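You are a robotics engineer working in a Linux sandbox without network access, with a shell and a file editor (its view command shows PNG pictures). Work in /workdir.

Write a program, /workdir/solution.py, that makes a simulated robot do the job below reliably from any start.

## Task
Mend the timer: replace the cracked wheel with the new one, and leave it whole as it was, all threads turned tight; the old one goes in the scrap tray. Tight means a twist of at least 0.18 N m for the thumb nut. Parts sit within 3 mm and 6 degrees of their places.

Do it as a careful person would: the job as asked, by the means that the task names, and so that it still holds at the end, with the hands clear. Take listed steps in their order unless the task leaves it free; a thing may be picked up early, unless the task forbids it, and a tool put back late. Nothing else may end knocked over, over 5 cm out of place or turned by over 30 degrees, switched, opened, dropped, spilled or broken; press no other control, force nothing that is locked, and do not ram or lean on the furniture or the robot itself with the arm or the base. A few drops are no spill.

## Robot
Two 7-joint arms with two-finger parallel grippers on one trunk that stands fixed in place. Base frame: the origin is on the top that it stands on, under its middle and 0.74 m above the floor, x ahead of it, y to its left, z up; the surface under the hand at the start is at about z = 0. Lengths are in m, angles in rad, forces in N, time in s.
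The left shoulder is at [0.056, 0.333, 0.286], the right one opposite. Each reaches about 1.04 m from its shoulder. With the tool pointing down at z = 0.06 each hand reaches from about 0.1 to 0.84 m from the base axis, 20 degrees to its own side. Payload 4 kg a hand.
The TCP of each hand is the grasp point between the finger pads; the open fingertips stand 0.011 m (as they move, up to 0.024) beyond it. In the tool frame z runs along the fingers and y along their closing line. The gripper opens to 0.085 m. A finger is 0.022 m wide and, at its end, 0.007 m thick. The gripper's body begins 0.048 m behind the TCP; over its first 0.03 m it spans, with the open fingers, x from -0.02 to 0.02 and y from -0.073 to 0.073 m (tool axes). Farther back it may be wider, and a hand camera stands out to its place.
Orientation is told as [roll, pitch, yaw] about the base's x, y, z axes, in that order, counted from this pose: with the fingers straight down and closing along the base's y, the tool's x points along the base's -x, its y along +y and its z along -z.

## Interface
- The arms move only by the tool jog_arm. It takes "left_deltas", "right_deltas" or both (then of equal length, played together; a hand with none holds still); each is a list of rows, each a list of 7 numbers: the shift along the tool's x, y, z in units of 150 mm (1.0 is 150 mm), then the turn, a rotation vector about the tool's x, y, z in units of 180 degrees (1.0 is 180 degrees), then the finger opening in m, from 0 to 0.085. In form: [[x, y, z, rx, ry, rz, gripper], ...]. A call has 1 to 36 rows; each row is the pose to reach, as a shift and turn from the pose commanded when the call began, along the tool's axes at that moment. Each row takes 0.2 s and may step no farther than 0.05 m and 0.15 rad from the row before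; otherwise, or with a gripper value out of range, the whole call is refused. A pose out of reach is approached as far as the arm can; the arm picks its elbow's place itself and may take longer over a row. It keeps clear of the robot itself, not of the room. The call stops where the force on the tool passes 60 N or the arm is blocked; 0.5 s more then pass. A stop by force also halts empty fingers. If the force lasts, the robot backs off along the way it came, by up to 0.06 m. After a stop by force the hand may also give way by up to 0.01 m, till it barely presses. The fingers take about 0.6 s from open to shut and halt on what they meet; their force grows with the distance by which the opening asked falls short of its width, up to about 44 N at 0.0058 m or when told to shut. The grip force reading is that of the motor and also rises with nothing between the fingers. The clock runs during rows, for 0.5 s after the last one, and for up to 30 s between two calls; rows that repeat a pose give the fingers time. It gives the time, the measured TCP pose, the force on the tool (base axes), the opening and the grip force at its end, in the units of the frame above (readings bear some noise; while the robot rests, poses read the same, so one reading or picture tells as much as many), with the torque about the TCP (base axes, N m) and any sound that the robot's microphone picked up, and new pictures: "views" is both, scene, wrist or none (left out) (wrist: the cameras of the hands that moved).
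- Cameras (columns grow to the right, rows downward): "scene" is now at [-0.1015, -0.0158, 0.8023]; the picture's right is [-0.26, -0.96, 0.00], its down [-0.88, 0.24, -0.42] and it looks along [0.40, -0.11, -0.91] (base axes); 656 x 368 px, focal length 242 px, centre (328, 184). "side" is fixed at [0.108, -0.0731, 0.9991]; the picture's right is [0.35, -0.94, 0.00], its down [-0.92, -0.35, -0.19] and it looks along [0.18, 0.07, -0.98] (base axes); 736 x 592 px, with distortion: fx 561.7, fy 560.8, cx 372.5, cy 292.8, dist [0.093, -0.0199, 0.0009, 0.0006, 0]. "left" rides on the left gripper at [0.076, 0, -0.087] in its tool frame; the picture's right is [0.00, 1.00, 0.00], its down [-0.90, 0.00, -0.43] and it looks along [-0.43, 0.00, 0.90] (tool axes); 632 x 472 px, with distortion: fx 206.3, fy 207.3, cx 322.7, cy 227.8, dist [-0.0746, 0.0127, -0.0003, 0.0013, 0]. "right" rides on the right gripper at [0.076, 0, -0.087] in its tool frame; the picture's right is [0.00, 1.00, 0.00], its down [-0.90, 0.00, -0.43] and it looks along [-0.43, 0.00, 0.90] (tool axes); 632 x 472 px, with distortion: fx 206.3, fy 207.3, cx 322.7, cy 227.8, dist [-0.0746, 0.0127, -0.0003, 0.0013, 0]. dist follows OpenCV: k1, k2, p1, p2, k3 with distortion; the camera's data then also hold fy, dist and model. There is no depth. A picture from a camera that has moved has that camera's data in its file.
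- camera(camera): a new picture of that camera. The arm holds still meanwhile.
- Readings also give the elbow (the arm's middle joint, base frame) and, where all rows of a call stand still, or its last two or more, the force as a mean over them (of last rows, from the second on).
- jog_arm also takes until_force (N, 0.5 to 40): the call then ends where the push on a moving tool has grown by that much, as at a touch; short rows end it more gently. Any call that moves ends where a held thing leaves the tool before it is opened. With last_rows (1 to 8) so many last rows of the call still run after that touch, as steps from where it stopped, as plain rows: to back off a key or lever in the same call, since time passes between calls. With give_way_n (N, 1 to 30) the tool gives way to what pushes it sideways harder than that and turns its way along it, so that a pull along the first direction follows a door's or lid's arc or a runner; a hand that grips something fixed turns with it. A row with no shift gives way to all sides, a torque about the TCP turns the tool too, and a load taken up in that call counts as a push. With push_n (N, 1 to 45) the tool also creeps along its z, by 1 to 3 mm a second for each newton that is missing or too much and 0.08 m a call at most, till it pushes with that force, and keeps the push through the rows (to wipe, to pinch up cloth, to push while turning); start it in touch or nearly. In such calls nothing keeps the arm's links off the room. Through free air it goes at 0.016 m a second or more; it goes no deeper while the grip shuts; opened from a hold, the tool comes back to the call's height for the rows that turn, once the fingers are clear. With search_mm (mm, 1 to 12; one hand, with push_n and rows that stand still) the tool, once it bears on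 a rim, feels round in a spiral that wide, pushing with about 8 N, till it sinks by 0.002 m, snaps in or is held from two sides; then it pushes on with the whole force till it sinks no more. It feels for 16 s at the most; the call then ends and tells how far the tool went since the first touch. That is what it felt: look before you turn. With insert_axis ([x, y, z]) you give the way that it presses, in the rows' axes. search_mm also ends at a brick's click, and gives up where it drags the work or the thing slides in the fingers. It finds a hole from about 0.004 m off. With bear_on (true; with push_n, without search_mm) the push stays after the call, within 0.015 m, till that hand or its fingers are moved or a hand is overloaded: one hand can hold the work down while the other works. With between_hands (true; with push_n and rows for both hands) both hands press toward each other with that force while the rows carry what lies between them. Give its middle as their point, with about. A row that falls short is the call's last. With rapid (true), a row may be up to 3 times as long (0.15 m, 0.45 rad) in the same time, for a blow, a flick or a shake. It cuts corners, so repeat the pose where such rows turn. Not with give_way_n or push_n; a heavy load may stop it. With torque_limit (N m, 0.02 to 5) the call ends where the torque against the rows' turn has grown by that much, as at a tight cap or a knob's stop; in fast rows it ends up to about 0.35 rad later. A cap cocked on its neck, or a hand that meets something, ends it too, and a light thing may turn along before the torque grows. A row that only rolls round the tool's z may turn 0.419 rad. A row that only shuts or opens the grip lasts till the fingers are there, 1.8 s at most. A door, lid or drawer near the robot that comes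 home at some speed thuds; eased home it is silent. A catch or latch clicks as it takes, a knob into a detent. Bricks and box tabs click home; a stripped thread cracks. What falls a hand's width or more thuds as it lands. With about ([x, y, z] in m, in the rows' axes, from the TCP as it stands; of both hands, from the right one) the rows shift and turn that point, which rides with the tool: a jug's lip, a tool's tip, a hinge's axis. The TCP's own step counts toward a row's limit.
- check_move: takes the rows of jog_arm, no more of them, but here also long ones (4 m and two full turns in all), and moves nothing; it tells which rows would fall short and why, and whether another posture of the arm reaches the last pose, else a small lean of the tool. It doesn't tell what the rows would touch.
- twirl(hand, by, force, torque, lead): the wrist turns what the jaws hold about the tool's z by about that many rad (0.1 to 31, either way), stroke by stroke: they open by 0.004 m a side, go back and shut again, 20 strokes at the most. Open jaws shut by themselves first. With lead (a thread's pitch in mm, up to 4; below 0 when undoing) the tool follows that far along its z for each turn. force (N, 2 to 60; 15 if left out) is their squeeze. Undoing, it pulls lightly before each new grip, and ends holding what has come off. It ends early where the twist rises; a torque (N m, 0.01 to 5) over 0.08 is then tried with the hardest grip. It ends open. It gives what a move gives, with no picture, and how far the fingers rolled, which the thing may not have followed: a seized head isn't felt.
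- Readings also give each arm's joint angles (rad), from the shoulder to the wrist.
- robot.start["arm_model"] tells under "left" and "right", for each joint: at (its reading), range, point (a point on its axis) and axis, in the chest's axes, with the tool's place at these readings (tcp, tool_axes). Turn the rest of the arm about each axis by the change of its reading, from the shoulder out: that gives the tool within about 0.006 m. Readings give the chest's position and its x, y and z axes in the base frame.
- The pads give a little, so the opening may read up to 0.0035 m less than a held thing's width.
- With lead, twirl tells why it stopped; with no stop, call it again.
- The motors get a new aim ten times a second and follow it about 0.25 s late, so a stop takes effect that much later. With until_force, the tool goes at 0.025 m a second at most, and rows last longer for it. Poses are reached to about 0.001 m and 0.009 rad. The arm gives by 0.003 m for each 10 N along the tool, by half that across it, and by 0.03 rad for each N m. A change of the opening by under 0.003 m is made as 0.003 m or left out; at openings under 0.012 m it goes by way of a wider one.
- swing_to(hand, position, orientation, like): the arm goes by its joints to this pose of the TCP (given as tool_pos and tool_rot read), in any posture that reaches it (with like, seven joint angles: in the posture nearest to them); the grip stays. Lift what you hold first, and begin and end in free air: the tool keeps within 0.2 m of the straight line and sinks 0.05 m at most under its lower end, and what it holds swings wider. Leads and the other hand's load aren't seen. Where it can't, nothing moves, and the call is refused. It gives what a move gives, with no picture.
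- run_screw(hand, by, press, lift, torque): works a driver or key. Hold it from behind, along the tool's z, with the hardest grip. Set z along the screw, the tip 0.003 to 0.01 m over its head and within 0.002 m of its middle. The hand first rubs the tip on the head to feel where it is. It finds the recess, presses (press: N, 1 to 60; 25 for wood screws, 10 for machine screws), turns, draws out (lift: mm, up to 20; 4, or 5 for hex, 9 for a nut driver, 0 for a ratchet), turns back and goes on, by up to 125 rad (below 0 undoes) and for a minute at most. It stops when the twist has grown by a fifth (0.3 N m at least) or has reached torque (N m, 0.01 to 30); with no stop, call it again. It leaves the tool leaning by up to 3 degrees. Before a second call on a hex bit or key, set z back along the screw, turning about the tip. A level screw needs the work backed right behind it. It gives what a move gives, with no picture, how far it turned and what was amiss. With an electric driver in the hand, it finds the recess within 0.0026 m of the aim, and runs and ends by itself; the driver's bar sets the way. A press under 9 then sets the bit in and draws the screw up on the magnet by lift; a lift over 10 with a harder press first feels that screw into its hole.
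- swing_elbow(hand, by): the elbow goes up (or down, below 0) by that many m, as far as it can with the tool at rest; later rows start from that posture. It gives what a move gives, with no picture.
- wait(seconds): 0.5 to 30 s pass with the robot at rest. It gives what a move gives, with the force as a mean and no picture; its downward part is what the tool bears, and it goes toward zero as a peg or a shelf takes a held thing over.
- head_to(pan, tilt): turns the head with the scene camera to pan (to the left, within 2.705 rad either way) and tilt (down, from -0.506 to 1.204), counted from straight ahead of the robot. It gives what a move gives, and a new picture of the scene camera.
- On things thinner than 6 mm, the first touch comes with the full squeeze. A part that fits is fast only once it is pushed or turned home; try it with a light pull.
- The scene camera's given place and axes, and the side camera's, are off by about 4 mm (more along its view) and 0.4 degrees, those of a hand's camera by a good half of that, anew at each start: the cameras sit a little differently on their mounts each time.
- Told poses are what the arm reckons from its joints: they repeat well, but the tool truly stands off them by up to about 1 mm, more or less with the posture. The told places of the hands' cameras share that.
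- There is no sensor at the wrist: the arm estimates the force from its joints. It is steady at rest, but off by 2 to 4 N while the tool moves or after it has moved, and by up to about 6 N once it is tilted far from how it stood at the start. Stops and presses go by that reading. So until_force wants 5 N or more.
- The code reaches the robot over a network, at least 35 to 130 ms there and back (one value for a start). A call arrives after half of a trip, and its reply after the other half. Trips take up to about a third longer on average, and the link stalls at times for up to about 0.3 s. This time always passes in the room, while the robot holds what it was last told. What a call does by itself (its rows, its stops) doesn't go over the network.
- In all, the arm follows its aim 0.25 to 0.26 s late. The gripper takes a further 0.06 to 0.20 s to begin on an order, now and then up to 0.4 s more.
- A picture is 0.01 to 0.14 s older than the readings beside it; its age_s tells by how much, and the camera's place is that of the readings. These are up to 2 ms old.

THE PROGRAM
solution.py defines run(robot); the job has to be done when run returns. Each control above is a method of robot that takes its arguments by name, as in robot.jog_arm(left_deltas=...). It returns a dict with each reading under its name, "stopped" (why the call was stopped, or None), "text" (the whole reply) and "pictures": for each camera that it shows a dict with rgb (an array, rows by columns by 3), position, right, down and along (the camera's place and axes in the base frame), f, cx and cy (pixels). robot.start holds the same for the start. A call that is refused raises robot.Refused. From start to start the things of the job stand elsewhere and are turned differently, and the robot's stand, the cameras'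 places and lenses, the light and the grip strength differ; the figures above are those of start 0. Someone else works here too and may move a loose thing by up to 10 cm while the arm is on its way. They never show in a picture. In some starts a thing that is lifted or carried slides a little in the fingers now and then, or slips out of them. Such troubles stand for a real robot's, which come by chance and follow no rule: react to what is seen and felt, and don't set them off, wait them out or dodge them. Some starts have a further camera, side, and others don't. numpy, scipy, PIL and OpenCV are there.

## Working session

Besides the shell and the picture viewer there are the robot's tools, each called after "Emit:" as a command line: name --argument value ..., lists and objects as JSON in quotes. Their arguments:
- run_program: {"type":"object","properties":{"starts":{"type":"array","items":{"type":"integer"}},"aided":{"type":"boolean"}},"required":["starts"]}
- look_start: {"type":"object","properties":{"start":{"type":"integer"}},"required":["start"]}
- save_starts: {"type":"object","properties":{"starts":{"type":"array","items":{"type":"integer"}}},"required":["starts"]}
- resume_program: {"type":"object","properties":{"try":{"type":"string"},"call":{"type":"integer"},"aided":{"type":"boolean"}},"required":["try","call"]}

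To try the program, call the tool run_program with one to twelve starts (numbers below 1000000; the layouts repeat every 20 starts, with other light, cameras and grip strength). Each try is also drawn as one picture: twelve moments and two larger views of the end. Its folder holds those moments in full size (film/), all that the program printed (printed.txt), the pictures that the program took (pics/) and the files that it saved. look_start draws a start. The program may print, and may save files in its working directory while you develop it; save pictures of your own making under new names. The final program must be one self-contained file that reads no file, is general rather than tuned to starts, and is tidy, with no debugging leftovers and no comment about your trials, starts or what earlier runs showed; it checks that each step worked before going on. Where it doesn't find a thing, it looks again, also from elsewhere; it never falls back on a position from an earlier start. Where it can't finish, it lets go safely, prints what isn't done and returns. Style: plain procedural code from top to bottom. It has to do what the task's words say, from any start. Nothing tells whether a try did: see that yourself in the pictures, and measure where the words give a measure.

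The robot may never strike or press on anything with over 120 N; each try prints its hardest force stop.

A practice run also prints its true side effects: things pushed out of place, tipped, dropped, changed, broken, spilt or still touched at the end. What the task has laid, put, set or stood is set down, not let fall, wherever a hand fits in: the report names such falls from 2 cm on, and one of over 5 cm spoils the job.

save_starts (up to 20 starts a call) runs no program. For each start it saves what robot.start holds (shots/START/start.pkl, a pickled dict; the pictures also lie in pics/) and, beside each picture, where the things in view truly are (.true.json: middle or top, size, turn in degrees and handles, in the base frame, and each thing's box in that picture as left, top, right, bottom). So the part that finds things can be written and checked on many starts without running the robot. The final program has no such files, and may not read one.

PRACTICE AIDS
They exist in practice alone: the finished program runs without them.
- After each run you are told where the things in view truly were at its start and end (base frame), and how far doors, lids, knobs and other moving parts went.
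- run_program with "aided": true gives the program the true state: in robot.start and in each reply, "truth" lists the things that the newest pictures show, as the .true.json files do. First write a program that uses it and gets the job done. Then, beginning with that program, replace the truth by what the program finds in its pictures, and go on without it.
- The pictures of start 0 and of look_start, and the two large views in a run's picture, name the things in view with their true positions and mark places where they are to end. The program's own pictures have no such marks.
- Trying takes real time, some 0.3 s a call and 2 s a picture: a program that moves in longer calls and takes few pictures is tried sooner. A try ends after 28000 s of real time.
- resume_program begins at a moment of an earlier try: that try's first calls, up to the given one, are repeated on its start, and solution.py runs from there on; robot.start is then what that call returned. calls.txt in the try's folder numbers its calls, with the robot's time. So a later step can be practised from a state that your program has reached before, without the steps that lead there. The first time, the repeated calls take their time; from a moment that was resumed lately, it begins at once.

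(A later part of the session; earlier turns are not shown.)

```bash
cd /workdir; grep -n "twirl" -B3 -A120 runs/010_start0/log.txt | grep -v "^[0-9]*-\(left\|right\|chest\|head\)" | cut -c1-220 | awk '!/jog/ || NR<30' | head -70; grep -h "twirl" runs/003_start0/* runs/004_start8/* 2>/dev/null | cut -c1-300 | head; sed -n 1,60p dev/e10.py
```

```text
1-move right t 579.5 aim [0.24   0.0193 0.0805] pos [0.2399, 0.0201, 0.0806] rot [0.0, 0.002, 2.792] F [-0.5, 1.4, -1.2] M [-0.3, -0.22, 0.09] w 0.0356 gf 0.0 stop  []
2-roll right t 582.0 aim None pos [0.2401, 0.0202, 0.0802] rot [0.002, 0.0, -0.698] F [0.0, 1.1, 0.0] M [-0.24, 0.03, 0.04] w 0.0356 gf 0.1 stop  []
3:twirl right t 593.9 aim None pos [0.2396, 0.0195, 0.0797] rot [0.0, 0.0, -0.96] F [1.5, 0.8, -0.2] M [-0.09, 0.03, 0.07] w 0.0376 gf 0.0 stop the twist at the wrist rose to the torque asked for ['fingers rolled: 0.192'
4-t: 593.9
26-fingers rolled: 0.192
27-strokes: 2
28-stopped: the twist at the wrist rose to the torque asked for
29-    TRUE thumb nut [0.17, -0.06, 0.007] 110.0 0
30-    TRUE thumb nut [0.24, 0.019, 0.061] 88.0 0
31-move right t 594.9 aim [0.24   0.0193 0.0805] pos [0.2402, 0.0197, 0.0803] rot [0.002, 0.002, -0.696] F [-2.1, 1.3, 0.2] M [-0.08, -0.51, 0.17] w 0.0376 gf 0.2 stop  []
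32-move right t 596.0 aim [0.24   0.0193 0.0805] pos [0.2397, 0.0192, 0.0812] rot [0.0, 0.0, -0.696] F [-2.9, -0.2, 0.4] M [-0.2, -0.51, -0.04] w 0.026 gf 43.9 stop  []
33-   Mz 0.037 0.111 yaw -0.698
34-roll right t 606.0 aim None pos [0.2398, 0.0191, 0.0812] rot [0.0, 0.0, -0.695] F [-2.6, 0.0, 0.2] M [-0.08, -0.51, -0.17] w 0.026 gf 44.0 stop  []
35-   Mz 0.059 0.059 yaw -0.689
36-    TRUE thumb nut [0.17, -0.06, 0.007] 110.0 0
37-    TRUE thumb nut [0.24, 0.019, 0.061] 89.0 0
38-roll right t 613.3 aim None pos [0.2399, 0.0191, 0.081] rot [0.0, 0.0, -0.686] F [-1.9, -0.2, 2.1] M [-0.11, -0.47, 0.12] w 0.026 gf 43.3 stop  []
39-   Mz 0.142 0.115 yaw -0.682
40-    TRUE thumb nut [0.17, -0.06, 0.007] 110.0 0
41-    TRUE thumb nut [0.24, 0.019, 0.061] 89.0 0
42-roll right t 620.3 aim None pos [0.2399, 0.019, 0.0809] rot [0.0, 0.0, -0.679] F [-2.0, -0.4, 1.3] M [-0.05, -0.48, 0.11] w 0.026 gf 44.5 stop  []
43-   Mz 0.16 0.059 yaw -0.674
44-    TRUE thumb nut [0.17, -0.06, 0.007] 110.0 0
45-    TRUE thumb nut [0.24, 0.019, 0.061] 89.0 0
46-roll right t 627.4 aim None pos [0.24, 0.019, 0.0807] rot [0.0, 0.0, -0.671] F [-1.7, 1.0, 0.4] M [-0.14, -0.49, -0.14] w 0.026 gf 44.4 stop  []
47-   Mz 0.042 0.081 yaw -0.667
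48-    TRUE thumb nut [0.17, -0.06, 0.007] 110.0 0
49-    TRUE thumb nut [0.24, 0.019, 0.061] 90.0 0
50-roll right t 634.4 aim None pos [0.2401, 0.0188, 0.0806] rot [0.0, 0.0, -0.663] F [-1.9, -0.6, 2.1] M [-0.04, -0.48, 0.09] w 0.026 gf 43.6 stop  []
51-   Mz 0.027 0.139 yaw -0.658
52-    TRUE thumb nut [0.17, -0.06, 0.007] 110.0 0
53-    TRUE thumb nut [0.24, 0.019, 0.061] 90.0 0
54-roll right t 641.4 aim None pos [0.2401, 0.0188, 0.0805] rot [-0.002, -0.002, -0.654] F [-1.8, 0.5, 0.4] M [0.01, -0.54, -0.03] w 0.026 gf 43.7 stop  []
55-   Mz 0.058 0.068 yaw -0.651
56-    TRUE thumb nut [0.17, -0.06, 0.007] 110.0 0
57-    TRUE thumb nut [0.24, 0.019, 0.061] 90.0 0
58-roll right t 648.5 aim None pos [0.2402, 0.0188, 0.0804] rot [-0.002, -0.002, -0.646] F [-1.1, 0.2, 1.6] M [-0.42, -0.33, -0.05] w 0.026 gf 44.0 stop  []
59-   Mz -0.025 0.086 yaw -0.642
60-    TRUE thumb nut [0.17, -0.06, 0.007] 110.0 0
61-    TRUE thumb nut [0.24, 0.019, 0.061] 90.0 0
62-roll right t 655.5 aim None pos [0.2402, 0.0187, 0.0802] rot [-0.002, -0.002, -0.639] F [-1.6, 0.3, 0.2] M [0.03, -0.54, -0.01] w 0.026 gf 44.1 stop  []
63-   Mz 0.111 0.072 yaw -0.635
64-    TRUE thumb nut [0.17, -0.06, 0.007] 110.0 0
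65-    TRUE thumb nut [0.24, 0.019, 0.061] 91.0 0
66-roll right t 662.3 aim None pos [0.2398, 0.0188, 0.0807] rot [0.004, -0.003, -0.338] F [0.0, 0.6, -0.9] M [-0.11, 0.12, -0.07] w 0.0248 gf 43.6 stop  []
67-   Mz 0.131 0.127 yaw -0.333
68-    TRUE thumb nut [0.17, -0.06, 0.007] 110.0 0
69-    TRUE thumb nut [0.24, 0.019, 0.061] 90.0 0
70-move right t 672.6 aim [0.24   0.0193 0.0805] pos [0.2398, 0.0189, 0.0806] rot [0.002, -0.004, -0.333] F [0.2, 1.6, -1.8] M [-0.01, 0.04, 0.01] w 0.036 gf 0.0 stop  []
71-move right t 673.6 aim [0.24   0.0193 0.12  ] pos [0.2401, 0.0194, 0.1207] rot [0.004, -0.004, -0.333] F [0.9, 1.8, -2.4] M [-0.26, -0.22, 0.05] w 0.036 gf 0.1 stop  []
72-move right t 676.1 aim [0.24 0.27 0.12] pos [0.2397, 0.2696, 0.119] rot [0.0, -0.002, 0.0] F [-0.2, -0.1, -1.7] M [0.26, -0.4, 0.16] w 0.05 gf 0.1 stop  []
73-move right t 677.6 aim [0.24   0.27   0.0272] pos [0.2397, 0.2702, 0.0273] rot [0.002, -0.002, 0.0] F [0.1, 1.4, -0.8] M [-0.11, -0.11, 0.13] w 0.05 gf 0.1 stop  []
74-move right t 679.3 aim [0.24   0.27   0.0272] pos [0.2405, 0.27, 0.0274] rot [0.002, -0.002, -0.002] F [0.0, 1.6, -0.7] M [-0.26, -0.14, 0.21] w 0.0344 gf 43.8 stop  []
75-move right t 680.7 aim [0.24 0.27 0.12] pos [0.2392, 0.27, 0.12] rot [0.0, -0.002, 0.0] F [-0.1, 1.4, -1.6] M [-0.24, -0.08, 0.15] w 0.0344 gf 43.6 stop  []
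76-move right t 682.7 aim [0.24   0.0993 0.12  ] pos [0.2397, 0.0987, 0.1199] rot [-0.004, 0.0, 0.96] F [0.0, 3.2, -0.4] M [-0.49, -0.14, 0.18] w 0.0344 gf 43.6 stop  []
77-    TRUE winding knob [0.24, 0.099, 0.104] -90.0 0
78-== knob (0, 0)
79-move right t 683.7 aim [0.24   0.0993 0.1   ] pos [0.239, 0.0994, 0.0998] rot [-0.002, -0.002, 0.96] F [0.0, 1.1, 1.2] M [-0.1, -0.22, 0.28] w 0.0344 gf 43.7 stop  []
80-move right t 686.8 aim [0.24   0.0993 0.08  ] pos [0.2399, 0.0992, 0.0837] rot [-0.002, -0.002, 0.96] F [0.0, -0.7, -0.6] M [0.1, -0.04, 0.18] w 0.0344 gf 43.6 stop stopped in row 11 (right hand): the force on the too
81-    TRUE winding knob [0.24, 0.099, 0.067] -90.0 0
82-    TRUE token timer chassis [0.24, 0.099, 0.034] -90.0 0
83-move right t 688.4 aim [0.24   0.0993 0.1   ] pos [0.2398, 0.0997, 0.1003] rot [-0.002, -0.004, 0.958] F [1.3, 0.6, -1.9] M [0.0, -0.07, 0.19] w 0.0344 gf 43.1 stop  []
84-== knob (0.001, 0)
85-move right t 689.1 aim [0.241  0.0993 0.1   ] pos [0.2413, 0.0992, 0.1002] rot [-0.002, -0.003, 0.96] F [0.9, 1.4, -1.8] M [-0.2, -0.12, 0.03] w 0.0344 gf 43.4 stop  []
86-move right t 691.1 aim [0.241  0.0993 0.08  ] pos [0.2407, 0.0992, 0.0913] rot [-0.002, -0.002, 0.96] F [0.2, 1.5, -1.0] M [-0.1, 0.0, 0.34] w 0.0344 gf 43.5 stop stopped in row 7 (right hand): the force on the tool c
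87-    TRUE winding knob [0.241, 0.099, 0.075] -90.0 0
88-    TRUE token timer chassis [0.24, 0.099, 0.034] -90.0 0
89-move right t 692.3 aim [0.241  0.0993 0.1   ] pos [0.2407, 0.0997, 0.1] rot [-0.002, -0.004, 0.958] F [0.5, 1.0, -2.3] M [-0.2, -0.2, -0.02] w 0.0344 gf 43.7 stop  []
90-== knob (0, 0.001)
91-move right t 693.0 aim [0.24   0.1003 0.1   ] pos [0.24, 0.101, 0.0997] rot [-0.002, -0.002, 0.958] F [1.0, 0.6, -2.5] M [0.13, -0.13, 0.12] w 0.0344 gf 43.9 stop  []
56 79.0 s twirl
twirl right t 79.0 aim None pos [0.2393, 0.0184, 0.0699] rot [-0.07, 0.04, 0.005] F [1.0, 1.2, 0.0] M [-0.09, -0.14, 0.04] w 0.0 gf 30.2 stop the jaws are shut, and hold nothing
        r=upd(robot.twirl(hand=h,by=-3.14,force=30,lead=-1.5)); show(h,'twirl'); txt(r); tr(('thumb nut',))
40 70.1 s twirl
42 91.9 s twirl
44 113.8 s twirl
46 136.0 s twirl
48 157.9 s twirl
50 179.7 s twirl
52 201.3 s twirl
def shot(tag,cam='right'):
    r=S['robot'].camera(camera=cam); p=dict(r['pictures'][cam]); p['tool']=pose('right'); p['truth']=r['truth']; p['tag']=tag; S['db'].append(p)
def chk(tag,wps):
    p0,Rc=S['right']; out=[]
    for p,R in wps:
        out.append([float(x) for x in list(Rc.T@(np.array(p)-p0)/0.15)+list(Rot.from_matrix(Rc.T@R).as_rotvec()/np.pi)+[0.036]])
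    try:
        r=S['robot'].check_move(right_deltas=out); log(tag,{k:v for k,v in r.items() if k not in('truth','pictures','text')},'|',r['text'])
    except S['robot'].Refused as e: log(tag,'refused',e)
def run(robot):
    init(robot); S['db']=[]
    h='right'
    c=np.array(truth(robot.start,'winding knob')[0]['centre'])*[1,1,0]
    w=np.array(truth(robot.start,'new wheel')[0]['centre'])*[1,1,0]
    move('left',S['left'][0]*[1,1,0]+[-0.04,0,0.35]); move('left',[0.35,0.62,0.33])
    move(h,S[h][0]*[1,1,0]+[-0.04,0,0.35]); move(h,[0.42,-0.42,0.35])
    r=upd(robot.head_to(pan=0,tilt=1.15)); log(r['text']); shot('scene','scene')
    move(h,c+[0.06,-0.1,0.33]); shot('high')
    move(h,c+[0.04,0,0.2],hold=1); shot('mid')
    for tag,d,yw in (('A',[0.03,0,0.12],0),('D',[0,0,0.12],55),('E',[0,0.08,0.1],0),('F',[0,-0.08,0.1],-45),('B',[0,-0.03,0.13],-90),('C',[-0.03,0,0.12],-179)):
        move(h,c+d,Rz(yw)@R0,hold=1); shot(tag)
    move(h,c+[0,-0.08,0.12],Rz(-80)@R0)
    chk('stroke+',[(c+[0,-0.08,0.081],Rz(-80+a)@R0) for a in range(0,171,10)])
    chk('stroke-',[(c+[0,-0.08,0.081],Rz(-80-a)@R0) for a in range(0,171,10)])
    move(h,(w+c)/2+[0,0,0.15]); move(h,w+[0,0,0.15]); shot('W0')
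    chk('wheel+',[(w+[0,0,0.024],Rz(-80+a)@R0) for a in range(0,171,10)])
    chk('wheel-',[(w+[0,0,0.024],Rz(-80-a)@R0) for a in range(0,171,10)])
    move(h,w+[0,0,0.075],hold=1,g=0.07); shot('W1')
    move(h,w+[0,0,0.15])
    move(h,[0.3,-0.2,0.16],Rz(0)@R0,hold=1); shot('T')
    pickle.dump(S['db'],open('db.pkl','wb'))
```

```bash
cd /workdir; ls runs/004_start8; grep -h -i -A2 "twirl\|rolled\|strokes" runs/004_start8/printed.txt runs/004_start8/log.txt 2>/dev/null | grep -v "^left\|^t:" | cut -c1-260 | head -70; grep -n -B3 -A6 twirl runs/004_start8/solution.py | tail -30
```

```text
calls.txt
film
film.png
log.txt
pics
printed.txt
solution.py
twirl right t 70.1 aim None pos [0.2903, 0.0198, 0.0816] rot [-0.002, -0.002, 0.002] F [0.4, -0.3, 0.5] M [0.22, -0.13, -0.04] w 0.0389 gf 0.2 stop  ['fingers rolled: -3.142', 'strokes: 3']
    TRUE thumb nut [0.29, 0.18, 0.061] -90.0 0
    TRUE thumb nut [0.29, 0.02, 0.061] 90.0 0
twirl right t 91.9 aim None pos [0.2898, 0.0196, 0.0824] rot [-0.003, -0.003, 0.01] F [-1.2, -1.0, 1.4] M [0.26, -0.03, 0.04] w 0.0389 gf 0.1 stop  ['fingers rolled: -3.142', 'strokes: 3']
    TRUE thumb nut [0.29, 0.18, 0.061] -90.0 0
    TRUE thumb nut [0.29, 0.02, 0.062] -90.0 0
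twirl right t 113.8 aim None pos [0.29, 0.0196, 0.0829] rot [-0.003, -0.011, 0.014] F [-0.6, 0.0, -0.8] M [0.09, 0.0, -0.07] w 0.0389 gf 0.1 stop  ['fingers rolled: -3.142', 'strokes: 3']
    TRUE thumb nut [0.29, 0.18, 0.061] -90.0 0
    TRUE thumb nut [0.29, 0.02, 0.062] 90.0 0
twirl right t 136.0 aim None pos [0.2892, 0.0195, 0.0838] rot [0.005, -0.019, 0.016] F [1.3, -0.6, -0.3] M [0.24, 0.31, -0.06] w 0.0389 gf 0.1 stop  ['fingers rolled: -3.142', 'strokes: 3']
    TRUE thumb nut [0.29, 0.18, 0.061] -90.0 0
    TRUE thumb nut [0.29, 0.02, 0.063] -90.0 0
twirl right t 157.9 aim None pos [0.2902, 0.0193, 0.0842] rot [0.012, -0.017, 0.021] F [1.8, -1.7, -0.8] M [0.25, 0.32, -0.06] w 0.0389 gf 0.2 stop  ['fingers rolled: -3.142', 'strokes: 3']
    TRUE thumb nut [0.29, 0.18, 0.061] -90.0 0
    TRUE thumb nut [0.29, 0.02, 0.063] 89.0 0
twirl right t 179.7 aim None pos [0.2896, 0.0191, 0.0852] rot [0.023, -0.021, 0.019] F [0.3, 0.1, 0.3] M [0.05, 0.08, -0.12] w 0.0389 gf 0.0 stop  ['fingers rolled: -3.142', 'strokes: 3']
    TRUE thumb nut [0.29, 0.18, 0.061] -90.0 0
    TRUE thumb nut [0.29, 0.02, 0.064] -91.0 0
twirl right t 201.3 aim None pos [0.2892, 0.0191, 0.0861] rot [0.031, -0.019, 0.016] F [1.1, -0.5, 0.8] M [0.13, 0.15, 0.05] w 0.0389 gf 0.0 stop  ['fingers rolled: -3.142', 'strokes: 3']
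    TRUE thumb nut [0.29, 0.18, 0.061] -90.0 0
    TRUE thumb nut [0.29, 0.02, 0.064] 88.0 0
twirl right t 223.1 aim None pos [0.289, 0.0191, 0.0864] rot [0.035, -0.019, 0.018] F [0.4, -1.6, 0.6] M [0.42, 0.12, -0.05] w 0.0389 gf 0.0 stop  ['fingers rolled: -3.142', 'strokes: 3']
    TRUE thumb nut [0.29, 0.18, 0.061] -90.0 0
    TRUE thumb nut [0.29, 0.02, 0.065] -93.0 0
twirl right t 245.0 aim None pos [0.2897, 0.0188, 0.0871] rot [0.037, -0.015, 0.016] F [0.4, -0.1, 0.2] M [-0.05, 0.21, -0.31] w 0.0389 gf 0.1 stop  ['fingers rolled: -3.142', 'strokes: 3']
    TRUE thumb nut [0.29, 0.18, 0.061] -90.0 0
    TRUE thumb nut [0.29, 0.02, 0.065] 84.0 0
twirl right t 266.8 aim None pos [0.289, 0.019, 0.0875] rot [0.038, -0.017, 0.024] F [0.1, -0.6, 0.5] M [0.25, 0.07, -0.02] w 0.0393 gf 0.1 stop  ['fingers rolled: -3.142', 'strokes: 3']
    TRUE thumb nut [0.29, 0.18, 0.061] -90.0 0
    TRUE thumb nut [0.29, 0.02, 0.066] -101.0 0
84-    move(h,c+[0,-0.08,0.12],g=0.04)
85-    move(h,c+[0,-0.08,0.081],step=0.01); tr()
86-    for i in range(10):
87:        r=act(h,'twirl',hand=h,by=-3.14,force=30,lead=-1.5); tr(('thumb nut',))
88-        if r['right_width']<0.027: break
```

```bash
cd /workdir; cat runs/009_start0/log.txt | grep -v "TRUE.*0.007\]" | cut -c1-200 | tail -90
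```

```text
move right t 515.4 aim [0.24   0.0193 0.0835] pos [0.24, 0.019, 0.0834] rot [-0.002, 0.002, 2.777] F [1.6, 0.9, -0.1] M [-0.14, 0.0, 0.03] w 0.0356 gf 0.0 stop  []
roll right t 519.1 aim None pos [0.2406, 0.0197, 0.0835] rot [0.0, 0.0, 0.702] F [0.1, 0.5, -0.3] M [-0.08, -0.12, 0.05] w 0.0356 gf 0.1 stop  []
move right t 519.9 aim [0.24   0.0193 0.0835] pos [0.2398, 0.0197, 0.0831] rot [-0.004, 0.003, 0.7] F [-0.3, 1.0, -0.1] M [-0.03, -0.16, 0.09] w 0.0356 gf 0.1 stop  []
move right t 520.8 aim [0.24   0.0193 0.0835] pos [0.2401, 0.0194, 0.0833] rot [-0.003, 0.003, 0.698] F [0.8, 0.3, 0.3] M [-0.17, -0.25, 0.32] w 0.0248 gf 43.5 stop  []
roll right t 524.5 aim None pos [0.2395, 0.0189, 0.0823] rot [-0.002, -0.002, 2.789] F [0.3, -2.1, -0.7] M [-0.04, 0.11, 0.17] w 0.0248 gf 44.0 stop  []
    TRUE thumb nut [0.24, 0.019, 0.064] -129.0 0
    TRUE token timer chassis [0.24, 0.099, 0.034] -90.0 0
move right t 525.5 aim [0.24   0.0193 0.0828] pos [0.2399, 0.0196, 0.0825] rot [-0.002, 0.0, 2.789] F [-0.1, 0.5, -0.3] M [-0.19, -0.12, 0.23] w 0.0356 gf 0.1 stop  []
roll right t 529.2 aim None pos [0.2401, 0.0201, 0.0833] rot [0.0, -0.003, 0.698] F [0.7, -0.9, -2.3] M [0.12, -0.04, 0.06] w 0.0356 gf 0.1 stop  []
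move right t 529.9 aim [0.24   0.0193 0.0828] pos [0.2394, 0.0198, 0.0831] rot [-0.002, 0.0, 0.693] F [1.0, -0.9, -1.9] M [0.23, 0.0, 0.1] w 0.0356 gf 0.0 stop  []
move right t 531.1 aim [0.24   0.0193 0.0828] pos [0.2399, 0.0194, 0.0833] rot [-0.003, 0.0, 0.702] F [2.5, -2.0, 0.0] M [-0.14, -0.11, 0.18] w 0.0256 gf 43.9 stop  []
roll right t 534.7 aim None pos [0.2398, 0.0191, 0.0823] rot [0.0, 0.0, 2.791] F [-1.2, -1.7, -0.2] M [-0.19, -0.16, 0.08] w 0.0256 gf 43.6 stop  []
    TRUE thumb nut [0.24, 0.019, 0.064] -11.0 0
    TRUE token timer chassis [0.24, 0.099, 0.034] -90.0 0
move right t 535.9 aim [0.24   0.0193 0.0821] pos [0.24, 0.0197, 0.0824] rot [0.0, 0.002, 2.789] F [1.9, -0.5, -0.1] M [-0.03, -0.06, 0.08] w 0.0364 gf 0.0 stop  []
roll right t 539.8 aim None pos [0.2396, 0.0202, 0.0819] rot [0.0, 0.0, 0.698] F [0.9, -0.2, 0.3] M [0.06, 0.0, 0.15] w 0.0364 gf 0.1 stop  []
move right t 540.5 aim [0.24   0.0193 0.0821] pos [0.2396, 0.0195, 0.0822] rot [0.0, 0.0, 0.694] F [0.9, 0.7, 0.0] M [0.0, 0.09, 0.09] w 0.0364 gf 0.0 stop  []
move right t 541.6 aim [0.24   0.0193 0.0821] pos [0.2399, 0.0191, 0.0824] rot [-0.002, 0.0, 0.694] F [2.2, -1.4, 0.5] M [-0.07, 0.04, 0.11] w 0.026 gf 44.2 stop  []
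roll right t 545.3 aim None pos [0.2398, 0.0188, 0.0815] rot [-0.002, 0.004, 2.785] F [-2.0, -2.2, -1.1] M [-0.2, -0.2, 0.11] w 0.026 gf 44.0 stop  []
    TRUE thumb nut [0.24, 0.019, 0.063] 109.0 0
    TRUE token timer chassis [0.24, 0.099, 0.034] -90.0 0
move right t 546.7 aim [0.24   0.0193 0.0815] pos [0.2399, 0.0188, 0.0815] rot [-0.004, 0.003, 2.78] F [1.0, 1.8, -1.8] M [-0.11, 0.01, 0.06] w 0.0356 gf 0.0 stop  []
roll right t 550.4 aim None pos [0.2399, 0.0199, 0.0813] rot [0.0, -0.004, 0.698] F [1.3, 0.5, -1.3] M [-0.12, -0.09, 0.25] w 0.0356 gf 0.1 stop  []
move right t 551.1 aim [0.24   0.0193 0.0815] pos [0.2394, 0.0198, 0.0811] rot [-0.002, -0.002, 0.695] F [1.4, 0.7, -1.2] M [-0.12, -0.04, 0.24] w 0.0356 gf 0.1 stop  []
move right t 552.3 aim [0.24   0.0193 0.0815] pos [0.2399, 0.0189, 0.0813] rot [-0.005, -0.002, 0.693] F [1.8, -0.9, -1.6] M [-0.16, -0.07, 0.05] w 0.0248 gf 44.1 stop  []
roll right t 556.4 aim None pos [0.2399, 0.019, 0.0803] rot [0.0, 0.0, 2.789] F [0.2, -3.0, 1.6] M [0.16, 0.23, 0.21] w 0.0248 gf 43.8 stop  []
    TRUE thumb nut [0.24, 0.019, 0.062] -129.0 0
    TRUE token timer chassis [0.24, 0.099, 0.034] -90.0 0
move right t 557.4 aim [0.24   0.0193 0.0808] pos [0.24, 0.0197, 0.0811] rot [-0.001, 0.0, 2.789] F [0.0, -0.4, 1.2] M [0.13, -0.15, 0.22] w 0.0364 gf 0.0 stop  []
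roll right t 561.2 aim None pos [0.2403, 0.0195, 0.0808] rot [0.0, -0.002, 0.698] F [0.8, -0.4, 0.4] M [-0.04, -0.01, 0.15] w 0.0364 gf 0.1 stop  []
move right t 562.0 aim [0.24   0.0193 0.0808] pos [0.2399, 0.0195, 0.0807] rot [0.0, -0.002, 0.694] F [0.9, -0.3, 0.4] M [0.04, -0.01, 0.13] w 0.0364 gf 0.0 stop  []
move right t 563.1 aim [0.24   0.0193 0.0808] pos [0.2401, 0.0192, 0.0809] rot [0.0, -0.002, 0.694] F [1.7, -1.3, 0.3] M [0.11, 0.0, 0.24] w 0.0256 gf 43.9 stop  []
roll right t 566.8 aim None pos [0.2397, 0.0189, 0.08] rot [0.0, -0.002, 2.789] F [-2.2, -4.7, 0.0] M [0.22, -0.16, 0.19] w 0.0256 gf 43.9 stop  []
    TRUE thumb nut [0.24, 0.019, 0.062] -11.0 0
    TRUE token timer chassis [0.24, 0.099, 0.034] -90.0 0
move right t 568.4 aim [0.24   0.0193 0.0801] pos [0.2397, 0.019, 0.08] rot [-0.002, -0.002, 2.786] F [-1.1, -0.9, -1.1] M [0.23, -0.44, 0.22] w 0.0364 gf 0.0 stop  []
roll right t 572.1 aim None pos [0.2403, 0.0201, 0.0801] rot [0.0, -0.004, 0.702] F [0.1, 0.9, -1.1] M [-0.09, 0.09, 0.18] w 0.0364 gf 0.1 stop  []
move right t 572.9 aim [0.24   0.0193 0.0801] pos [0.2399, 0.0199, 0.0801] rot [-0.005, 0.0, 0.698] F [0.1, 1.5, -0.9] M [-0.12, -0.3, 0.11] w 0.0364 gf 0.0 stop  []
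move right t 574.0 aim [0.24   0.0193 0.0801] pos [0.2402, 0.0192, 0.0804] rot [-0.003, 0.0, 0.698] F [2.3, -0.8, -0.2] M [-0.05, 0.0, 0.16] w 0.026 gf 43.5 stop  []
roll right t 577.7 aim None pos [0.2396, 0.0191, 0.0796] rot [0.0, 0.0, 2.794] F [-2.0, -3.3, 2.8] M [-0.2, 0.13, 0.14] w 0.026 gf 43.4 stop  []
    TRUE thumb nut [0.24, 0.019, 0.061] 109.0 0
    TRUE token timer chassis [0.24, 0.099, 0.034] -90.0 0
move right t 579.5 aim [0.24   0.0193 0.0795] pos [0.2397, 0.0193, 0.0796] rot [0.0, 0.002, 2.793] F [0.2, 2.0, 0.2] M [-0.31, -0.07, 0.15] w 0.0356 gf 0.0 stop  []
roll right t 583.4 aim None pos [0.2397, 0.0201, 0.0796] rot [0.004, 0.0, 0.696] F [0.8, 1.4, -0.1] M [-0.26, -0.17, 0.15] w 0.0356 gf 0.0 stop  []
move right t 584.1 aim [0.24   0.0193 0.0795] pos [0.2396, 0.0198, 0.0796] rot [0.002, 0.0, 0.693] F [1.0, 1.4, 0.0] M [-0.3, -0.07, 0.14] w 0.0356 gf 0.0 stop  []
move right t 585.1 aim [0.24   0.0193 0.0795] pos [0.2403, 0.0194, 0.0792] rot [-0.002, 0.0, 0.693] F [1.4, -0.3, 1.9] M [-0.37, -0.16, 0.13] w 0.0248 gf 43.5 stop  []
roll right t 586.2 aim None pos [0.2398, 0.0191, 0.0783] rot [-0.004, 0.005, 0.234] F [0.7, -0.8, -0.7] M [-0.17, -0.07, -0.18] w 0.0248 gf 43.8 stop stopped in row 3 (right hand): the torque grew by 
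    TRUE thumb nut [0.24, 0.019, 0.061] 85.0 0
    TRUE token timer chassis [0.24, 0.099, 0.034] -90.0 0
   Mz 0.071 0.107 yaw 0.244
roll right t 596.5 aim None pos [0.24, 0.019, 0.0781] rot [0.0, 0.003, 0.215] F [0.8, 1.5, -0.8] M [-0.18, -0.21, 0.45] w 0.0248 gf 43.5 stop  []
   Mz 0.338 0.079 yaw 0.209
    TRUE thumb nut [0.24, 0.019, 0.061] 85.0 0
    TRUE token timer chassis [0.24, 0.099, 0.034] -90.0 0
roll right t 606.9 aim None pos [0.2398, 0.0191, 0.0781] rot [0.0, 0.004, 0.176] F [0.4, 1.9, -4.8] M [0.21, -0.2, 0.56] w 0.0248 gf 44.4 stop  []
   Mz 0.471 0.089 yaw 0.171
    TRUE thumb nut [0.24, 0.019, 0.061] 85.0 0
    TRUE token timer chassis [0.24, 0.099, 0.034] -90.0 0
roll right t 616.6 aim None pos [0.2386, 0.0192, 0.0778] rot [-0.002, 0.007, 0.146] F [-0.7, 3.2, -5.9] M [0.15, 0.3, 0.86] w 0.0252 gf 43.6 stop  []
   Mz 0.512 0.089 yaw 0.138
    TRUE thumb nut [0.24, 0.019, 0.061] 85.0 0
    TRUE token timer chassis [0.24, 0.099, 0.034] -90.0 0
roll right t 626.1 aim None pos [0.2396, 0.019, 0.0776] rot [0.0, 0.005, 0.105] F [-0.6, 2.6, -2.4] M [-0.3, 0.18, 0.72] w 0.0252 gf 43.2 stop  []
   Mz 0.499 0.125 yaw 0.094
    TRUE thumb nut [0.24, 0.019, 0.061] 85.0 0
    TRUE token timer chassis [0.24, 0.099, 0.034] -90.0 0
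roll right t 635.6 aim None pos [0.2392, 0.019, 0.0775] rot [-0.002, 0.005, 0.062] F [-3.5, 3.1, -6.2] M [-0.21, -0.16, 0.67] w 0.0256 gf 43.8 stop  []
   Mz 0.4 0.169 yaw 0.051
    TRUE thumb nut [0.24, 0.019, 0.061] 85.0 0
    TRUE token timer chassis [0.24, 0.099, 0.034] -90.0 0
roll right t 645.2 aim None pos [0.2393, 0.019, 0.0775] rot [-0.003, 0.005, 0.023] F [0.3, 0.3, -2.3] M [-0.03, 0.0, 0.62] w 0.0256 gf 44.2 stop  []
   Mz 0.392 0.097 yaw 0.012
    TRUE thumb nut [0.24, 0.019, 0.061] 85.0 0
    TRUE token timer chassis [0.24, 0.099, 0.034] -90.0 0
roll right t 654.7 aim None pos [0.2396, 0.0188, 0.0776] rot [0.0, 0.003, -0.024] F [0.5, 1.1, -4.0] M [0.15, 0.06, 0.57] w 0.0256 gf 43.6 stop  []
   Mz 0.256 0.148 yaw -0.033
    TRUE thumb nut [0.24, 0.019, 0.061] 85.0 0
    TRUE token timer chassis [0.24, 0.099, 0.034] -90.0 0
roll right t 664.3 aim None pos [0.2387, 0.0191, 0.0777] rot [0.0, 0.005, -0.052] F [-3.2, 2.3, -4.5] M [0.12, -0.04, 0.77] w 0.026 gf 43.3 stop  []
   Mz 0.339 0.11 yaw -0.073
    TRUE thumb nut [0.24, 0.019, 0.061] 85.0 0
    TRUE token timer chassis [0.24, 0.099, 0.034] -90.0 0
roll right t 673.9 aim None pos [0.239, 0.019, 0.0779] rot [-0.002, 0.007, -0.104] F [-2.1, 0.5, -4.4] M [0.26, -0.29, 0.57] w 0.026 gf 44.0 stop  []
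   Mz 0.471 0.127 yaw -0.11
    TRUE thumb nut [0.239, 0.019, 0.061] 85.0 0
    TRUE token timer chassis [0.24, 0.099, 0.034] -91.0 0
roll right t 683.4 aim None pos [0.2397, 0.0187, 0.0779] rot [0.0, 0.005, -0.148] F [-1.1, 2.4, -5.9] M [-0.11, -0.15, 0.42] w 0.026 gf 43.7 stop  []
   Mz 0.186 0.091 yaw -0.157
    TRUE thumb nut [0.239, 0.019, 0.061] 85.0 0
    TRUE token timer chassis [0.24, 0.099, 0.034] -90.0 0
```

```bash
cd /workdir; sed -n 645,692p runs/012_start0/log.txt | grep -v "0.007\]" | cut -c1-200
```

```text
#314 jog_ r13 t627.8 [0.2385, 0.1791, 0.0797] [0.0, 0.002, 0.691] F[1.8, 0.9, 1.0] Mz 0.31 w 0.0376 
#315 jog_ r1 t628.6 [0.2382, 0.1792, 0.0799] [0.0, 0.002, 0.689] F[1.7, 0.6, 1.2] Mz 0.32 w 0.0376 
#316 jog_ r16 t630.5 [0.2381, 0.1795, 0.0796] [0.0, 0.004, 0.121] F[-0.2, 0.9, 0.8] Mz 0.03 w 0.0256 torque_limit STOP stopped in row 4 (right hand): the torque grew by the amount asked; the commanded
        TRUE thumb nut ([0.238, 0.18, 0.061], 125.0, 0)
#317 jog_ r7 t632.4 [0.2376, 0.1795, 0.0794] [0.0, 0.005, -0.019] F[1.0, 1.4, -0.4] Mz 0.59 w 0.026 
#318 wait r0 t633.5 [0.2376, 0.1795, 0.0794] [-0.002, 0.005, -0.026] F[0.6, 0.9, -0.3] Mz 0.45 w 0.026 
#319 wait r0 t634.5 [0.2376, 0.1795, 0.0793] [-0.002, 0.005, -0.03] F[1.6, 0.8, 0.9] Mz 0.37 w 0.026 
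#320 wait r0 t635.5 [0.2376, 0.1795, 0.0793] [-0.002, 0.005, -0.031] F[0.9, 2.1, -0.5] Mz 0.33 w 0.026 
#321 wait r0 t636.6 [0.2376, 0.1795, 0.0793] [-0.002, 0.005, -0.031] F[1.2, 0.0, 0.7] Mz 0.38 w 0.026 
#322 wait r0 t637.6 [0.2376, 0.1795, 0.0792] [-0.002, 0.005, -0.031] F[0.9, 2.3, -0.3] Mz 0.25 w 0.026 
#323 wait r0 t638.7 [0.2376, 0.1795, 0.0792] [-0.002, 0.005, -0.033] F[1.2, 0.2, 0.5] Mz 0.36 w 0.026 
#324 wait r0 t639.7 [0.2376, 0.1795, 0.0792] [-0.002, 0.005, -0.033] F[1.1, 1.4, -0.3] Mz 0.26 w 0.026 
#325 wait r0 t640.8 [0.2376, 0.1795, 0.0792] [-0.002, 0.005, -0.033] F[0.8, 1.6, -0.4] Mz 0.32 w 0.026 
    twist 0.1644444444444444 idle [0.13, 0.28, 0.12, 0.13, 0.14, 0.16, 0.06, 0.22, 0.34]
#326 jog_ r4 t642.4 [0.2388, 0.1792, 0.0792] [0.002, 0.003, 0.702] F[0.7, 0.8, -1.4] Mz 0.02 w 0.0376 
#327 jog_ r1 t643.1 [0.2385, 0.18, 0.081] [0.004, 0.002, 0.7] F[1.0, 0.6, -1.3] Mz -0.01 w 0.0376 
#328 jog_ r16 t644.6 [0.2378, 0.1788, 0.0807] [0.002, 0.003, 0.588] F[0.4, 0.5, -0.5] Mz -0.28 w 0.026 torque_limit STOP stopped in row 3 (right hand): the torque grew by the amount asked; the command
#329 jog_ r7 t646.5 [0.2388, 0.1797, 0.0807] [0.002, 0.005, 0.443] F[0.7, 2.0, -2.1] Mz 0.28 w 0.0256 
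#330 wait r0 t647.6 [0.2388, 0.1797, 0.0806] [0.002, 0.005, 0.438] F[1.0, 1.7, -2.1] Mz 0.06 w 0.0256 
#331 wait r0 t648.6 [0.2388, 0.1797, 0.0806] [0.002, 0.005, 0.438] F[0.9, 2.4, -2.0] Mz 0.23 w 0.0256 
#332 wait r0 t649.7 [0.2388, 0.1797, 0.0806] [0.002, 0.006, 0.436] F[1.4, 1.0, -2.1] Mz 0.09 w 0.0256 
#333 wait r0 t650.7 [0.2388, 0.1797, 0.0806] [0.002, 0.006, 0.436] F[1.2, 0.9, -1.0] Mz -0.08 w 0.0256 
#334 wait r0 t651.8 [0.2388, 0.1797, 0.0805] [0.002, 0.006, 0.436] F[1.0, 2.2, -2.0] Mz 0.08 w 0.0256 
#335 wait r0 t652.8 [0.2388, 0.1797, 0.0805] [0.002, 0.006, 0.436] F[1.1, 1.5, -1.9] Mz 0.14 w 0.0256 
#336 wait r0 t653.8 [0.2388, 0.1797, 0.0805] [0.002, 0.006, 0.436] F[1.4, 0.4, -1.4] Mz -0.02 w 0.0256 
        TRUE thumb nut ([0.238, 0.18, 0.061], 126.0, 0)
#337 wait r0 t654.9 [0.2388, 0.1797, 0.0805] [0.002, 0.006, 0.436] F[0.8, 1.6, -2.2] Mz -0.03 w 0.0256 
    twist -0.11680555555555557 idle [0.13, 0.28, 0.12, 0.13, 0.14, 0.16, 0.06, 0.22, 0.34]
#338 jog_ r2 t656.0 [0.2382, 0.1796, 0.0815] [0.003, 0.003, 0.711] F[-0.3, 0.9, -1.8] Mz 0.01 w 0.0372 
#339 jog_ r1 t656.8 [0.2384, 0.1797, 0.081] [0.003, 0.004, 0.707] F[-0.7, 0.8, -2.0] Mz 0.05 w 0.0372 
#340 jog_ r16 t658.2 [0.2385, 0.1797, 0.0811] [0.0, 0.0, 0.67] F[1.0, 0.5, 0.6] Mz -0.05 w 0.026 torque_limit STOP stopped in row 3 (right hand): the torque grew by the amount asked; the commanded pos
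        TRUE timer gear ([0.239, 0.052, 0.037], -90.0, 0)
        TRUE thumb nut ([0.239, 0.179, 0.061], 126.0, 0)
        TRUE token timer chassis ([0.239, 0.099, 0.034], -90.0, 0)
#341 jog_ r7 t660.1 [0.2386, 0.1797, 0.081] [0.0, 0.0, 0.527] F[1.4, 0.1, 0.4] Mz 0.33 w 0.0256 
#342 wait r0 t661.2 [0.2386, 0.1797, 0.081] [0.0, 0.0, 0.524] F[1.3, 0.4, -0.4] Mz 0.25 w 0.0256 
#343 wait r0 t662.2 [0.2386, 0.1797, 0.0809] [0.0, 0.0, 0.521] F[1.4, 0.0, 1.0] Mz 0.05 w 0.0256 
#344 wait r0 t663.3 [0.2386, 0.1797, 0.0809] [0.0, 0.0, 0.521] F[1.1, 0.5, 0.5] Mz -0.01 w 0.0256 
#345 wait r0 t664.3 [0.2386, 0.1797, 0.0809] [0.0, 0.0, 0.521] F[0.6, 1.3, -0.4] Mz 0.08 w 0.0256 
#346 wait r0 t665.4 [0.2386, 0.1797, 0.0809] [0.0, 0.0, 0.521] F[0.6, 1.8, -0.7] Mz 0.18 w 0.0256 
#347 wait r0 t666.4 [0.2386, 0.1797, 0.0808] [0.0, 0.0, 0.521] F[0.9, 1.3, -0.5] Mz 0.24 w 0.0256 
#348 wait r0 t667.4 [0.2386, 0.1797, 0.0808] [0.0, 0.0, 0.521] F[1.1, 0.8, -0.7] Mz 0.17 w 0.0256 
#349 wait r0 t668.5 [0.2386, 0.1797, 0.0808] [0.0, 0.0, 0.521] F[1.2, 0.2, -0.4] Mz 0.15 w 0.0256 
    twist -0.03680555555555559 idle [0.13, 0.28, 0.12, 0.13, 0.14, 0.16, 0.06, 0.22, 0.34]
#350 jog_ r2 t669.6 [0.2389, 0.1795, 0.081] [0.0, 0.0, 0.707] F[0.1, 0.5, -0.7] Mz -0.02 w 0.0376 
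#351 jog_ r1 t670.4 [0.2388, 0.1796, 0.081] [0.0, 0.0, 0.705] F[0.2, 0.7, -0.6] Mz -0.03 w 0.0376 
#352 jog_ r16 t671.6 [0.238, 0.1793, 0.0806] [0.0, 0.002, 0.647] F[0.0, 0.3, 0.9] Mz -0.12 w 0.026 torque_limit STOP stopped in row 3 (right hand): the torque grew by the amount asked; the commanded p
```

```bash
cd /workdir; sed -n 217,424p runs/012_start5/log.txt | grep -v "ring\|mark" | cut -c1-150 | awk 'NR>14' | grep -v "jog_ r13" | head -120
```

```text
    line_up [0.6978 0.8086 2.4   ]
#114 jog_ r1 t218.5 [0.24, 0.1277, 0.0814] [-0.002, -0.003, 2.801] F[-0.4, -2.1, -1.7] Mz 0.05 w 0.0372 
    line_up [-0.1022 -0.5914  0.4   ]
        TRUE thumb nut ([0.24, 0.129, 0.062], 149.0, 0)
        TRUE thumb nut ([0.24, 0.129, 0.062], 30.0, 0)
        TRUE thumb nut ([0.38, -0.04, 0.007], -17.0, 0)
        TRUE thumb nut ([0.24, 0.129, 0.063], -91.0, 0)
        TRUE thumb nut ([0.24, 0.129, 0.064], 149.0, 0)
        TRUE thumb nut ([0.38, -0.04, 0.007], -17.0, 0)
        TRUE thumb nut ([0.24, 0.129, 0.064], 30.0, 0)
        TRUE thumb nut ([0.24, 0.129, 0.065], -91.0, 0)
        TRUE thumb nut ([0.38, -0.04, 0.007], -17.0, 0)
        TRUE thumb nut ([0.24, 0.129, 0.066], 149.0, 0)
        TRUE thumb nut ([0.24, 0.129, 0.066], 29.0, 0)
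        TRUE thumb nut ([0.38, -0.04, 0.007], -17.0, 0)
        TRUE thumb nut ([0.24, 0.129, 0.067], -92.0, 0)
#132 jog_ r1 t288.8 [0.2403, 0.129, 0.0881] [0.005, -0.002, 0.7] F[1.1, 2.4, -6.9] Mz 0.15 w 0.0255 
#133 jog_ r1 t289.6 [0.2403, 0.1291, 0.0881] [0.005, -0.002, 0.7] F[0.9, 0.6, 0.0] Mz 0.15 w 0.0255 
        TRUE thumb nut ([0.24, 0.129, 0.067], 148.0, 0)
        TRUE thumb nut ([0.38, -0.04, 0.007], -17.0, 0)
#136 jog_ r1 t298.7 [0.2398, 0.1281, 0.0906] [0.004, -0.002, 0.707] F[-0.5, 3.3, -3.3] Mz 0.04 w 0.0248 
        TRUE thumb nut ([0.24, 0.128, 0.069], 148.0, 1)
#137 jog_ r1 t299.4 [0.24, 0.1285, 0.0888] [0.002, -0.002, 0.707] F[1.2, 1.7, 0.0] Mz 0.05 w 0.0248 
        TRUE thumb nut ([0.24, 0.128, 0.067], 148.0, 1)
        TRUE thumb nut ([0.38, -0.04, 0.007], -17.0, 0)
        TRUE thumb nut ([0.24, 0.129, 0.067], 148.0, 0)
        TRUE thumb nut ([0.24, 0.128, 0.067], 28.0, 0)
        TRUE thumb nut ([0.38, -0.04, 0.007], -17.0, 0)
#140 jog_ r1 t308.5 [0.2398, 0.1281, 0.0911] [0.009, 0.0, 0.705] F[0.4, 2.0, -2.6] Mz 0.07 w 0.0255 
        TRUE thumb nut ([0.24, 0.128, 0.069], 28.0, 1)
#141 jog_ r1 t309.2 [0.2398, 0.1281, 0.0895] [0.009, 0.0, 0.705] F[-1.0, 3.2, -0.9] Mz 0.06 w 0.0255 
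        TRUE thumb nut ([0.24, 0.128, 0.067], 28.0, 0)
        TRUE thumb nut ([0.38, -0.04, 0.007], -17.0, 0)
        TRUE thumb nut ([0.24, 0.129, 0.067], 29.0, 0)
        TRUE thumb nut ([0.24, 0.128, 0.067], -93.0, 0)
        TRUE thumb nut ([0.38, -0.04, 0.007], -17.0, 0)
#144 jog_ r1 t318.1 [0.2396, 0.1281, 0.0912] [0.004, -0.002, 0.705] F[1.9, 3.3, -3.9] Mz 0.05 w 0.0255 
        TRUE thumb nut ([0.24, 0.128, 0.068], -93.0, 0)
#145 jog_ r1 t318.9 [0.2397, 0.128, 0.0894] [0.004, -0.002, 0.705] F[0.8, 3.2, -2.2] Mz 0.12 w 0.0255 
        TRUE thumb nut ([0.24, 0.128, 0.067], -93.0, 0)
        TRUE thumb nut ([0.38, -0.04, 0.007], -17.0, 0)
        TRUE thumb nut ([0.24, 0.128, 0.067], 148.0, 0)
#148 jog_ r1 t327.9 [0.2403, 0.1286, 0.0915] [0.005, -0.005, 0.714] F[1.0, 1.0, -2.3] Mz 0.14 w 0.0248 
        TRUE thumb nut ([0.24, 0.128, 0.069], 148.0, 0)
        TRUE thumb nut ([0.38, -0.04, 0.007], -17.0, 0)
#149 jog_ r1 t328.6 [0.2402, 0.1284, 0.0898] [0.005, -0.005, 0.714] F[0.8, 1.4, -1.9] Mz 0.13 w 0.0248 
        TRUE thumb nut ([0.24, 0.128, 0.067], 148.0, 0)
        TRUE thumb nut ([0.24, 0.128, 0.067], 28.0, 0)
        TRUE thumb nut ([0.38, -0.04, 0.007], -17.0, 0)
#152 jog_ r1 t337.3 [0.2398, 0.1283, 0.0912] [0.007, -0.002, 0.709] F[2.4, 2.9, -2.4] Mz 0.02 w 0.0255 
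        TRUE thumb nut ([0.24, 0.128, 0.069], 28.0, 0)
#153 jog_ r1 t338.1 [0.2396, 0.1281, 0.0898] [0.005, -0.002, 0.707] F[1.2, 1.6, 0.6] Mz 0.06 w 0.0255 
        TRUE thumb nut ([0.24, 0.128, 0.067], 28.0, 0)
        TRUE thumb nut ([0.38, -0.04, 0.007], -17.0, 0)
        TRUE thumb nut ([0.24, 0.128, 0.067], 29.0, 0)
        TRUE thumb nut ([0.24, 0.128, 0.067], -92.0, 0)
        TRUE thumb nut ([0.38, -0.04, 0.007], -17.0, 0)
#156 jog_ r1 t346.7 [0.2398, 0.1282, 0.0913] [0.001, -0.002, 0.709] F[0.2, 3.7, -2.3] Mz 0.06 w 0.0255 
        TRUE thumb nut ([0.24, 0.128, 0.069], -92.0, 0)
#157 jog_ r1 t347.5 [0.2398, 0.1285, 0.09] [0.001, -0.002, 0.709] F[-0.6, 1.2, 0.2] Mz 0.15 w 0.0255 
        TRUE thumb nut ([0.24, 0.128, 0.067], -92.0, 0)
        TRUE thumb nut ([0.38, -0.04, 0.007], -17.0, 0)
        TRUE thumb nut ([0.24, 0.128, 0.067], 148.0, 0)
#160 jog_ r1 t356.7 [0.2398, 0.1281, 0.0915] [0.004, -0.002, 0.704] F[0.5, 1.0, -2.0] Mz 0.05 w 0.0248 
        TRUE thumb nut ([0.24, 0.128, 0.069], 148.0, 0)
        TRUE thumb nut ([0.38, -0.04, 0.007], -17.0, 0)
#161 jog_ r1 t357.5 [0.2395, 0.128, 0.0897] [0.002, -0.002, 0.704] F[0.3, 2.3, -0.7] Mz 0.0 w 0.0248 
        TRUE thumb nut ([0.24, 0.128, 0.067], 148.0, 0)
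        TRUE thumb nut ([0.24, 0.128, 0.067], 29.0, 0)
        TRUE thumb nut ([0.38, -0.04, 0.007], -17.0, 0)
#164 jog_ r1 t366.3 [0.2402, 0.1286, 0.0908] [0.002, -0.002, 0.709] F[0.4, 1.3, -1.8] Mz 0.04 w 0.0255 
#165 jog_ r1 t367.0 [0.2403, 0.1286, 0.0903] [0.002, -0.002, 0.709] F[0.4, 0.4, 1.5] Mz 0.05 w 0.0255 
        TRUE thumb nut ([0.24, 0.128, 0.067], -91.0, 0)
#168 jog_ r1 t375.9 [0.2399, 0.1283, 0.0915] [0.009, -0.003, 0.707] F[1.2, 3.0, -2.6] Mz 0.01 w 0.0255 
        TRUE thumb nut ([0.24, 0.128, 0.069], -91.0, 1)
        TRUE thumb nut ([0.38, -0.04, 0.007], -17.0, 0)
#169 jog_ r1 t376.7 [0.2401, 0.1281, 0.0901] [0.007, -0.003, 0.707] F[1.6, 1.3, -0.6] Mz 0.06 w 0.0255 
        TRUE thumb nut ([0.24, 0.128, 0.067], -91.0, 0)
        TRUE thumb nut ([0.24, 0.128, 0.067], -90.0, 0)
        TRUE thumb nut ([0.38, -0.04, 0.007], -17.0, 0)
    !!!!! the left nut does not come off
#171 jog_ r2 t381.7 [0.2395, 0.1274, 0.1109] [0.002, -0.003, 2.798] F[0.1, 1.2, -2.1] Mz 0.02 w 0.0375 
    ===== take the left nut off
#173 jog_ r14 t388.1 [0.2911, 0.0469, 0.3206] [0.005, 0.002, 0.009] F[1.8, 1.1, -1.3] Mz 0.0 w 0.0853 
#174 camera
#175 jog_ r8 t390.4 [0.2852, 0.0478, 0.1202] [0.003, 0.002, 0.007] F[1.4, -0.6, -1.5] Mz 0.06 w 0.0853 
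#176 camera
    timer [0.2397 0.0489 0.    ] -0.05
#179 jog_ r1 t397.6 [0.2396, 0.1278, 0.1106] [0.0, -0.005, 2.796] F[0.3, -0.9, 0.3] Mz 0.06 w 0.0375 
#180 jog_ r5 t399.2 [0.2395, 0.1279, 0.087] [0.002, -0.007, 2.794] F[1.5, 0.0, -1.8] Mz 0.22 w 0.0375 until_force
    line_up [-0.3038 -0.9761  6.    ]
#181 jog_ r1 t399.9 [0.2395, 0.1291, 0.0851] [-0.002, 0.002, 2.796] F[0.2, -1.3, -0.4] Mz 0.24 w 0.0375 
    line_up [-0.3038  0.2239  4.1   ]
#182 jog_ r1 t400.7 [0.2408, 0.1289, 0.0831] [-0.002, 0.002, 2.796] F[0.0, -1.5, -0.1] Mz 0.12 w 0.0375 
    line_up [0.9962 0.0239 2.1   ]
#183 jog_ r1 t401.5 [0.2391, 0.1289, 0.0812] [-0.001, 0.002, 2.787] F[1.1, -1.4, -1.1] Mz 0.09 w 0.0375 
    line_up [-0.7038  0.0239  0.2   ]
        TRUE thumb nut ([0.24, 0.129, 0.067], 148.0, 0)
        TRUE thumb nut ([0.24, 0.129, 0.067], 29.0, 0)
        TRUE thumb nut ([0.38, -0.04, 0.007], -17.0, 0)
        TRUE thumb nut ([0.24, 0.129, 0.067], -88.0, 0)
        TRUE thumb nut ([0.24, 0.129, 0.067], -89.0, 0)
        TRUE thumb nut ([0.38, -0.04, 0.007], -17.0, 0)
        TRUE thumb nut ([0.24, 0.129, 0.067], 148.0, 0)
        TRUE thumb nut ([0.24, 0.129, 0.067], 28.0, 0)
        TRUE thumb nut ([0.38, -0.04, 0.007], -17.0, 0)
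        TRUE thumb nut ([0.24, 0.129, 0.068], -92.0, 1)
        TRUE thumb nut ([0.24, 0.129, 0.067], -93.0, 0)
        TRUE thumb nut ([0.38, -0.04, 0.007], -17.0, 0)
        TRUE thumb nut ([0.24, 0.129, 0.068], 148.0, 0)
        TRUE thumb nut ([0.24, 0.129, 0.067], 148.0, 0)
        TRUE thumb nut ([0.38, -0.04, 0.007], -17.0, 0)
        TRUE thumb nut ([0.24, 0.129, 0.068], 29.0, 0)
        TRUE thumb nut ([0.24, 0.129, 0.067], 30.0, 0)
        TRUE thumb nut ([0.38, -0.04, 0.007], -17.0, 0)
        TRUE thumb nut ([0.24, 0.129, 0.067], -89.0, 0)
#201 jog_ r1 t472.2 [0.2396, 0.1289, 0.0905] [0.0, 0.0, 0.696] F[0.8, -1.1, -1.9] Mz 0.05 w 0.026 
        TRUE thumb nut ([0.239, 0.129, 0.07], -89.0, 0)
        TRUE thumb nut ([0.38, -0.04, 0.007], -17.0, 0)
#202 jog_ r2 t473.1 [0.2393, 0.1283, 0.111] [0.002, 0.001, 0.696] F[-1.0, -2.6, -1.9] Mz 0.08 w 0.026 
```

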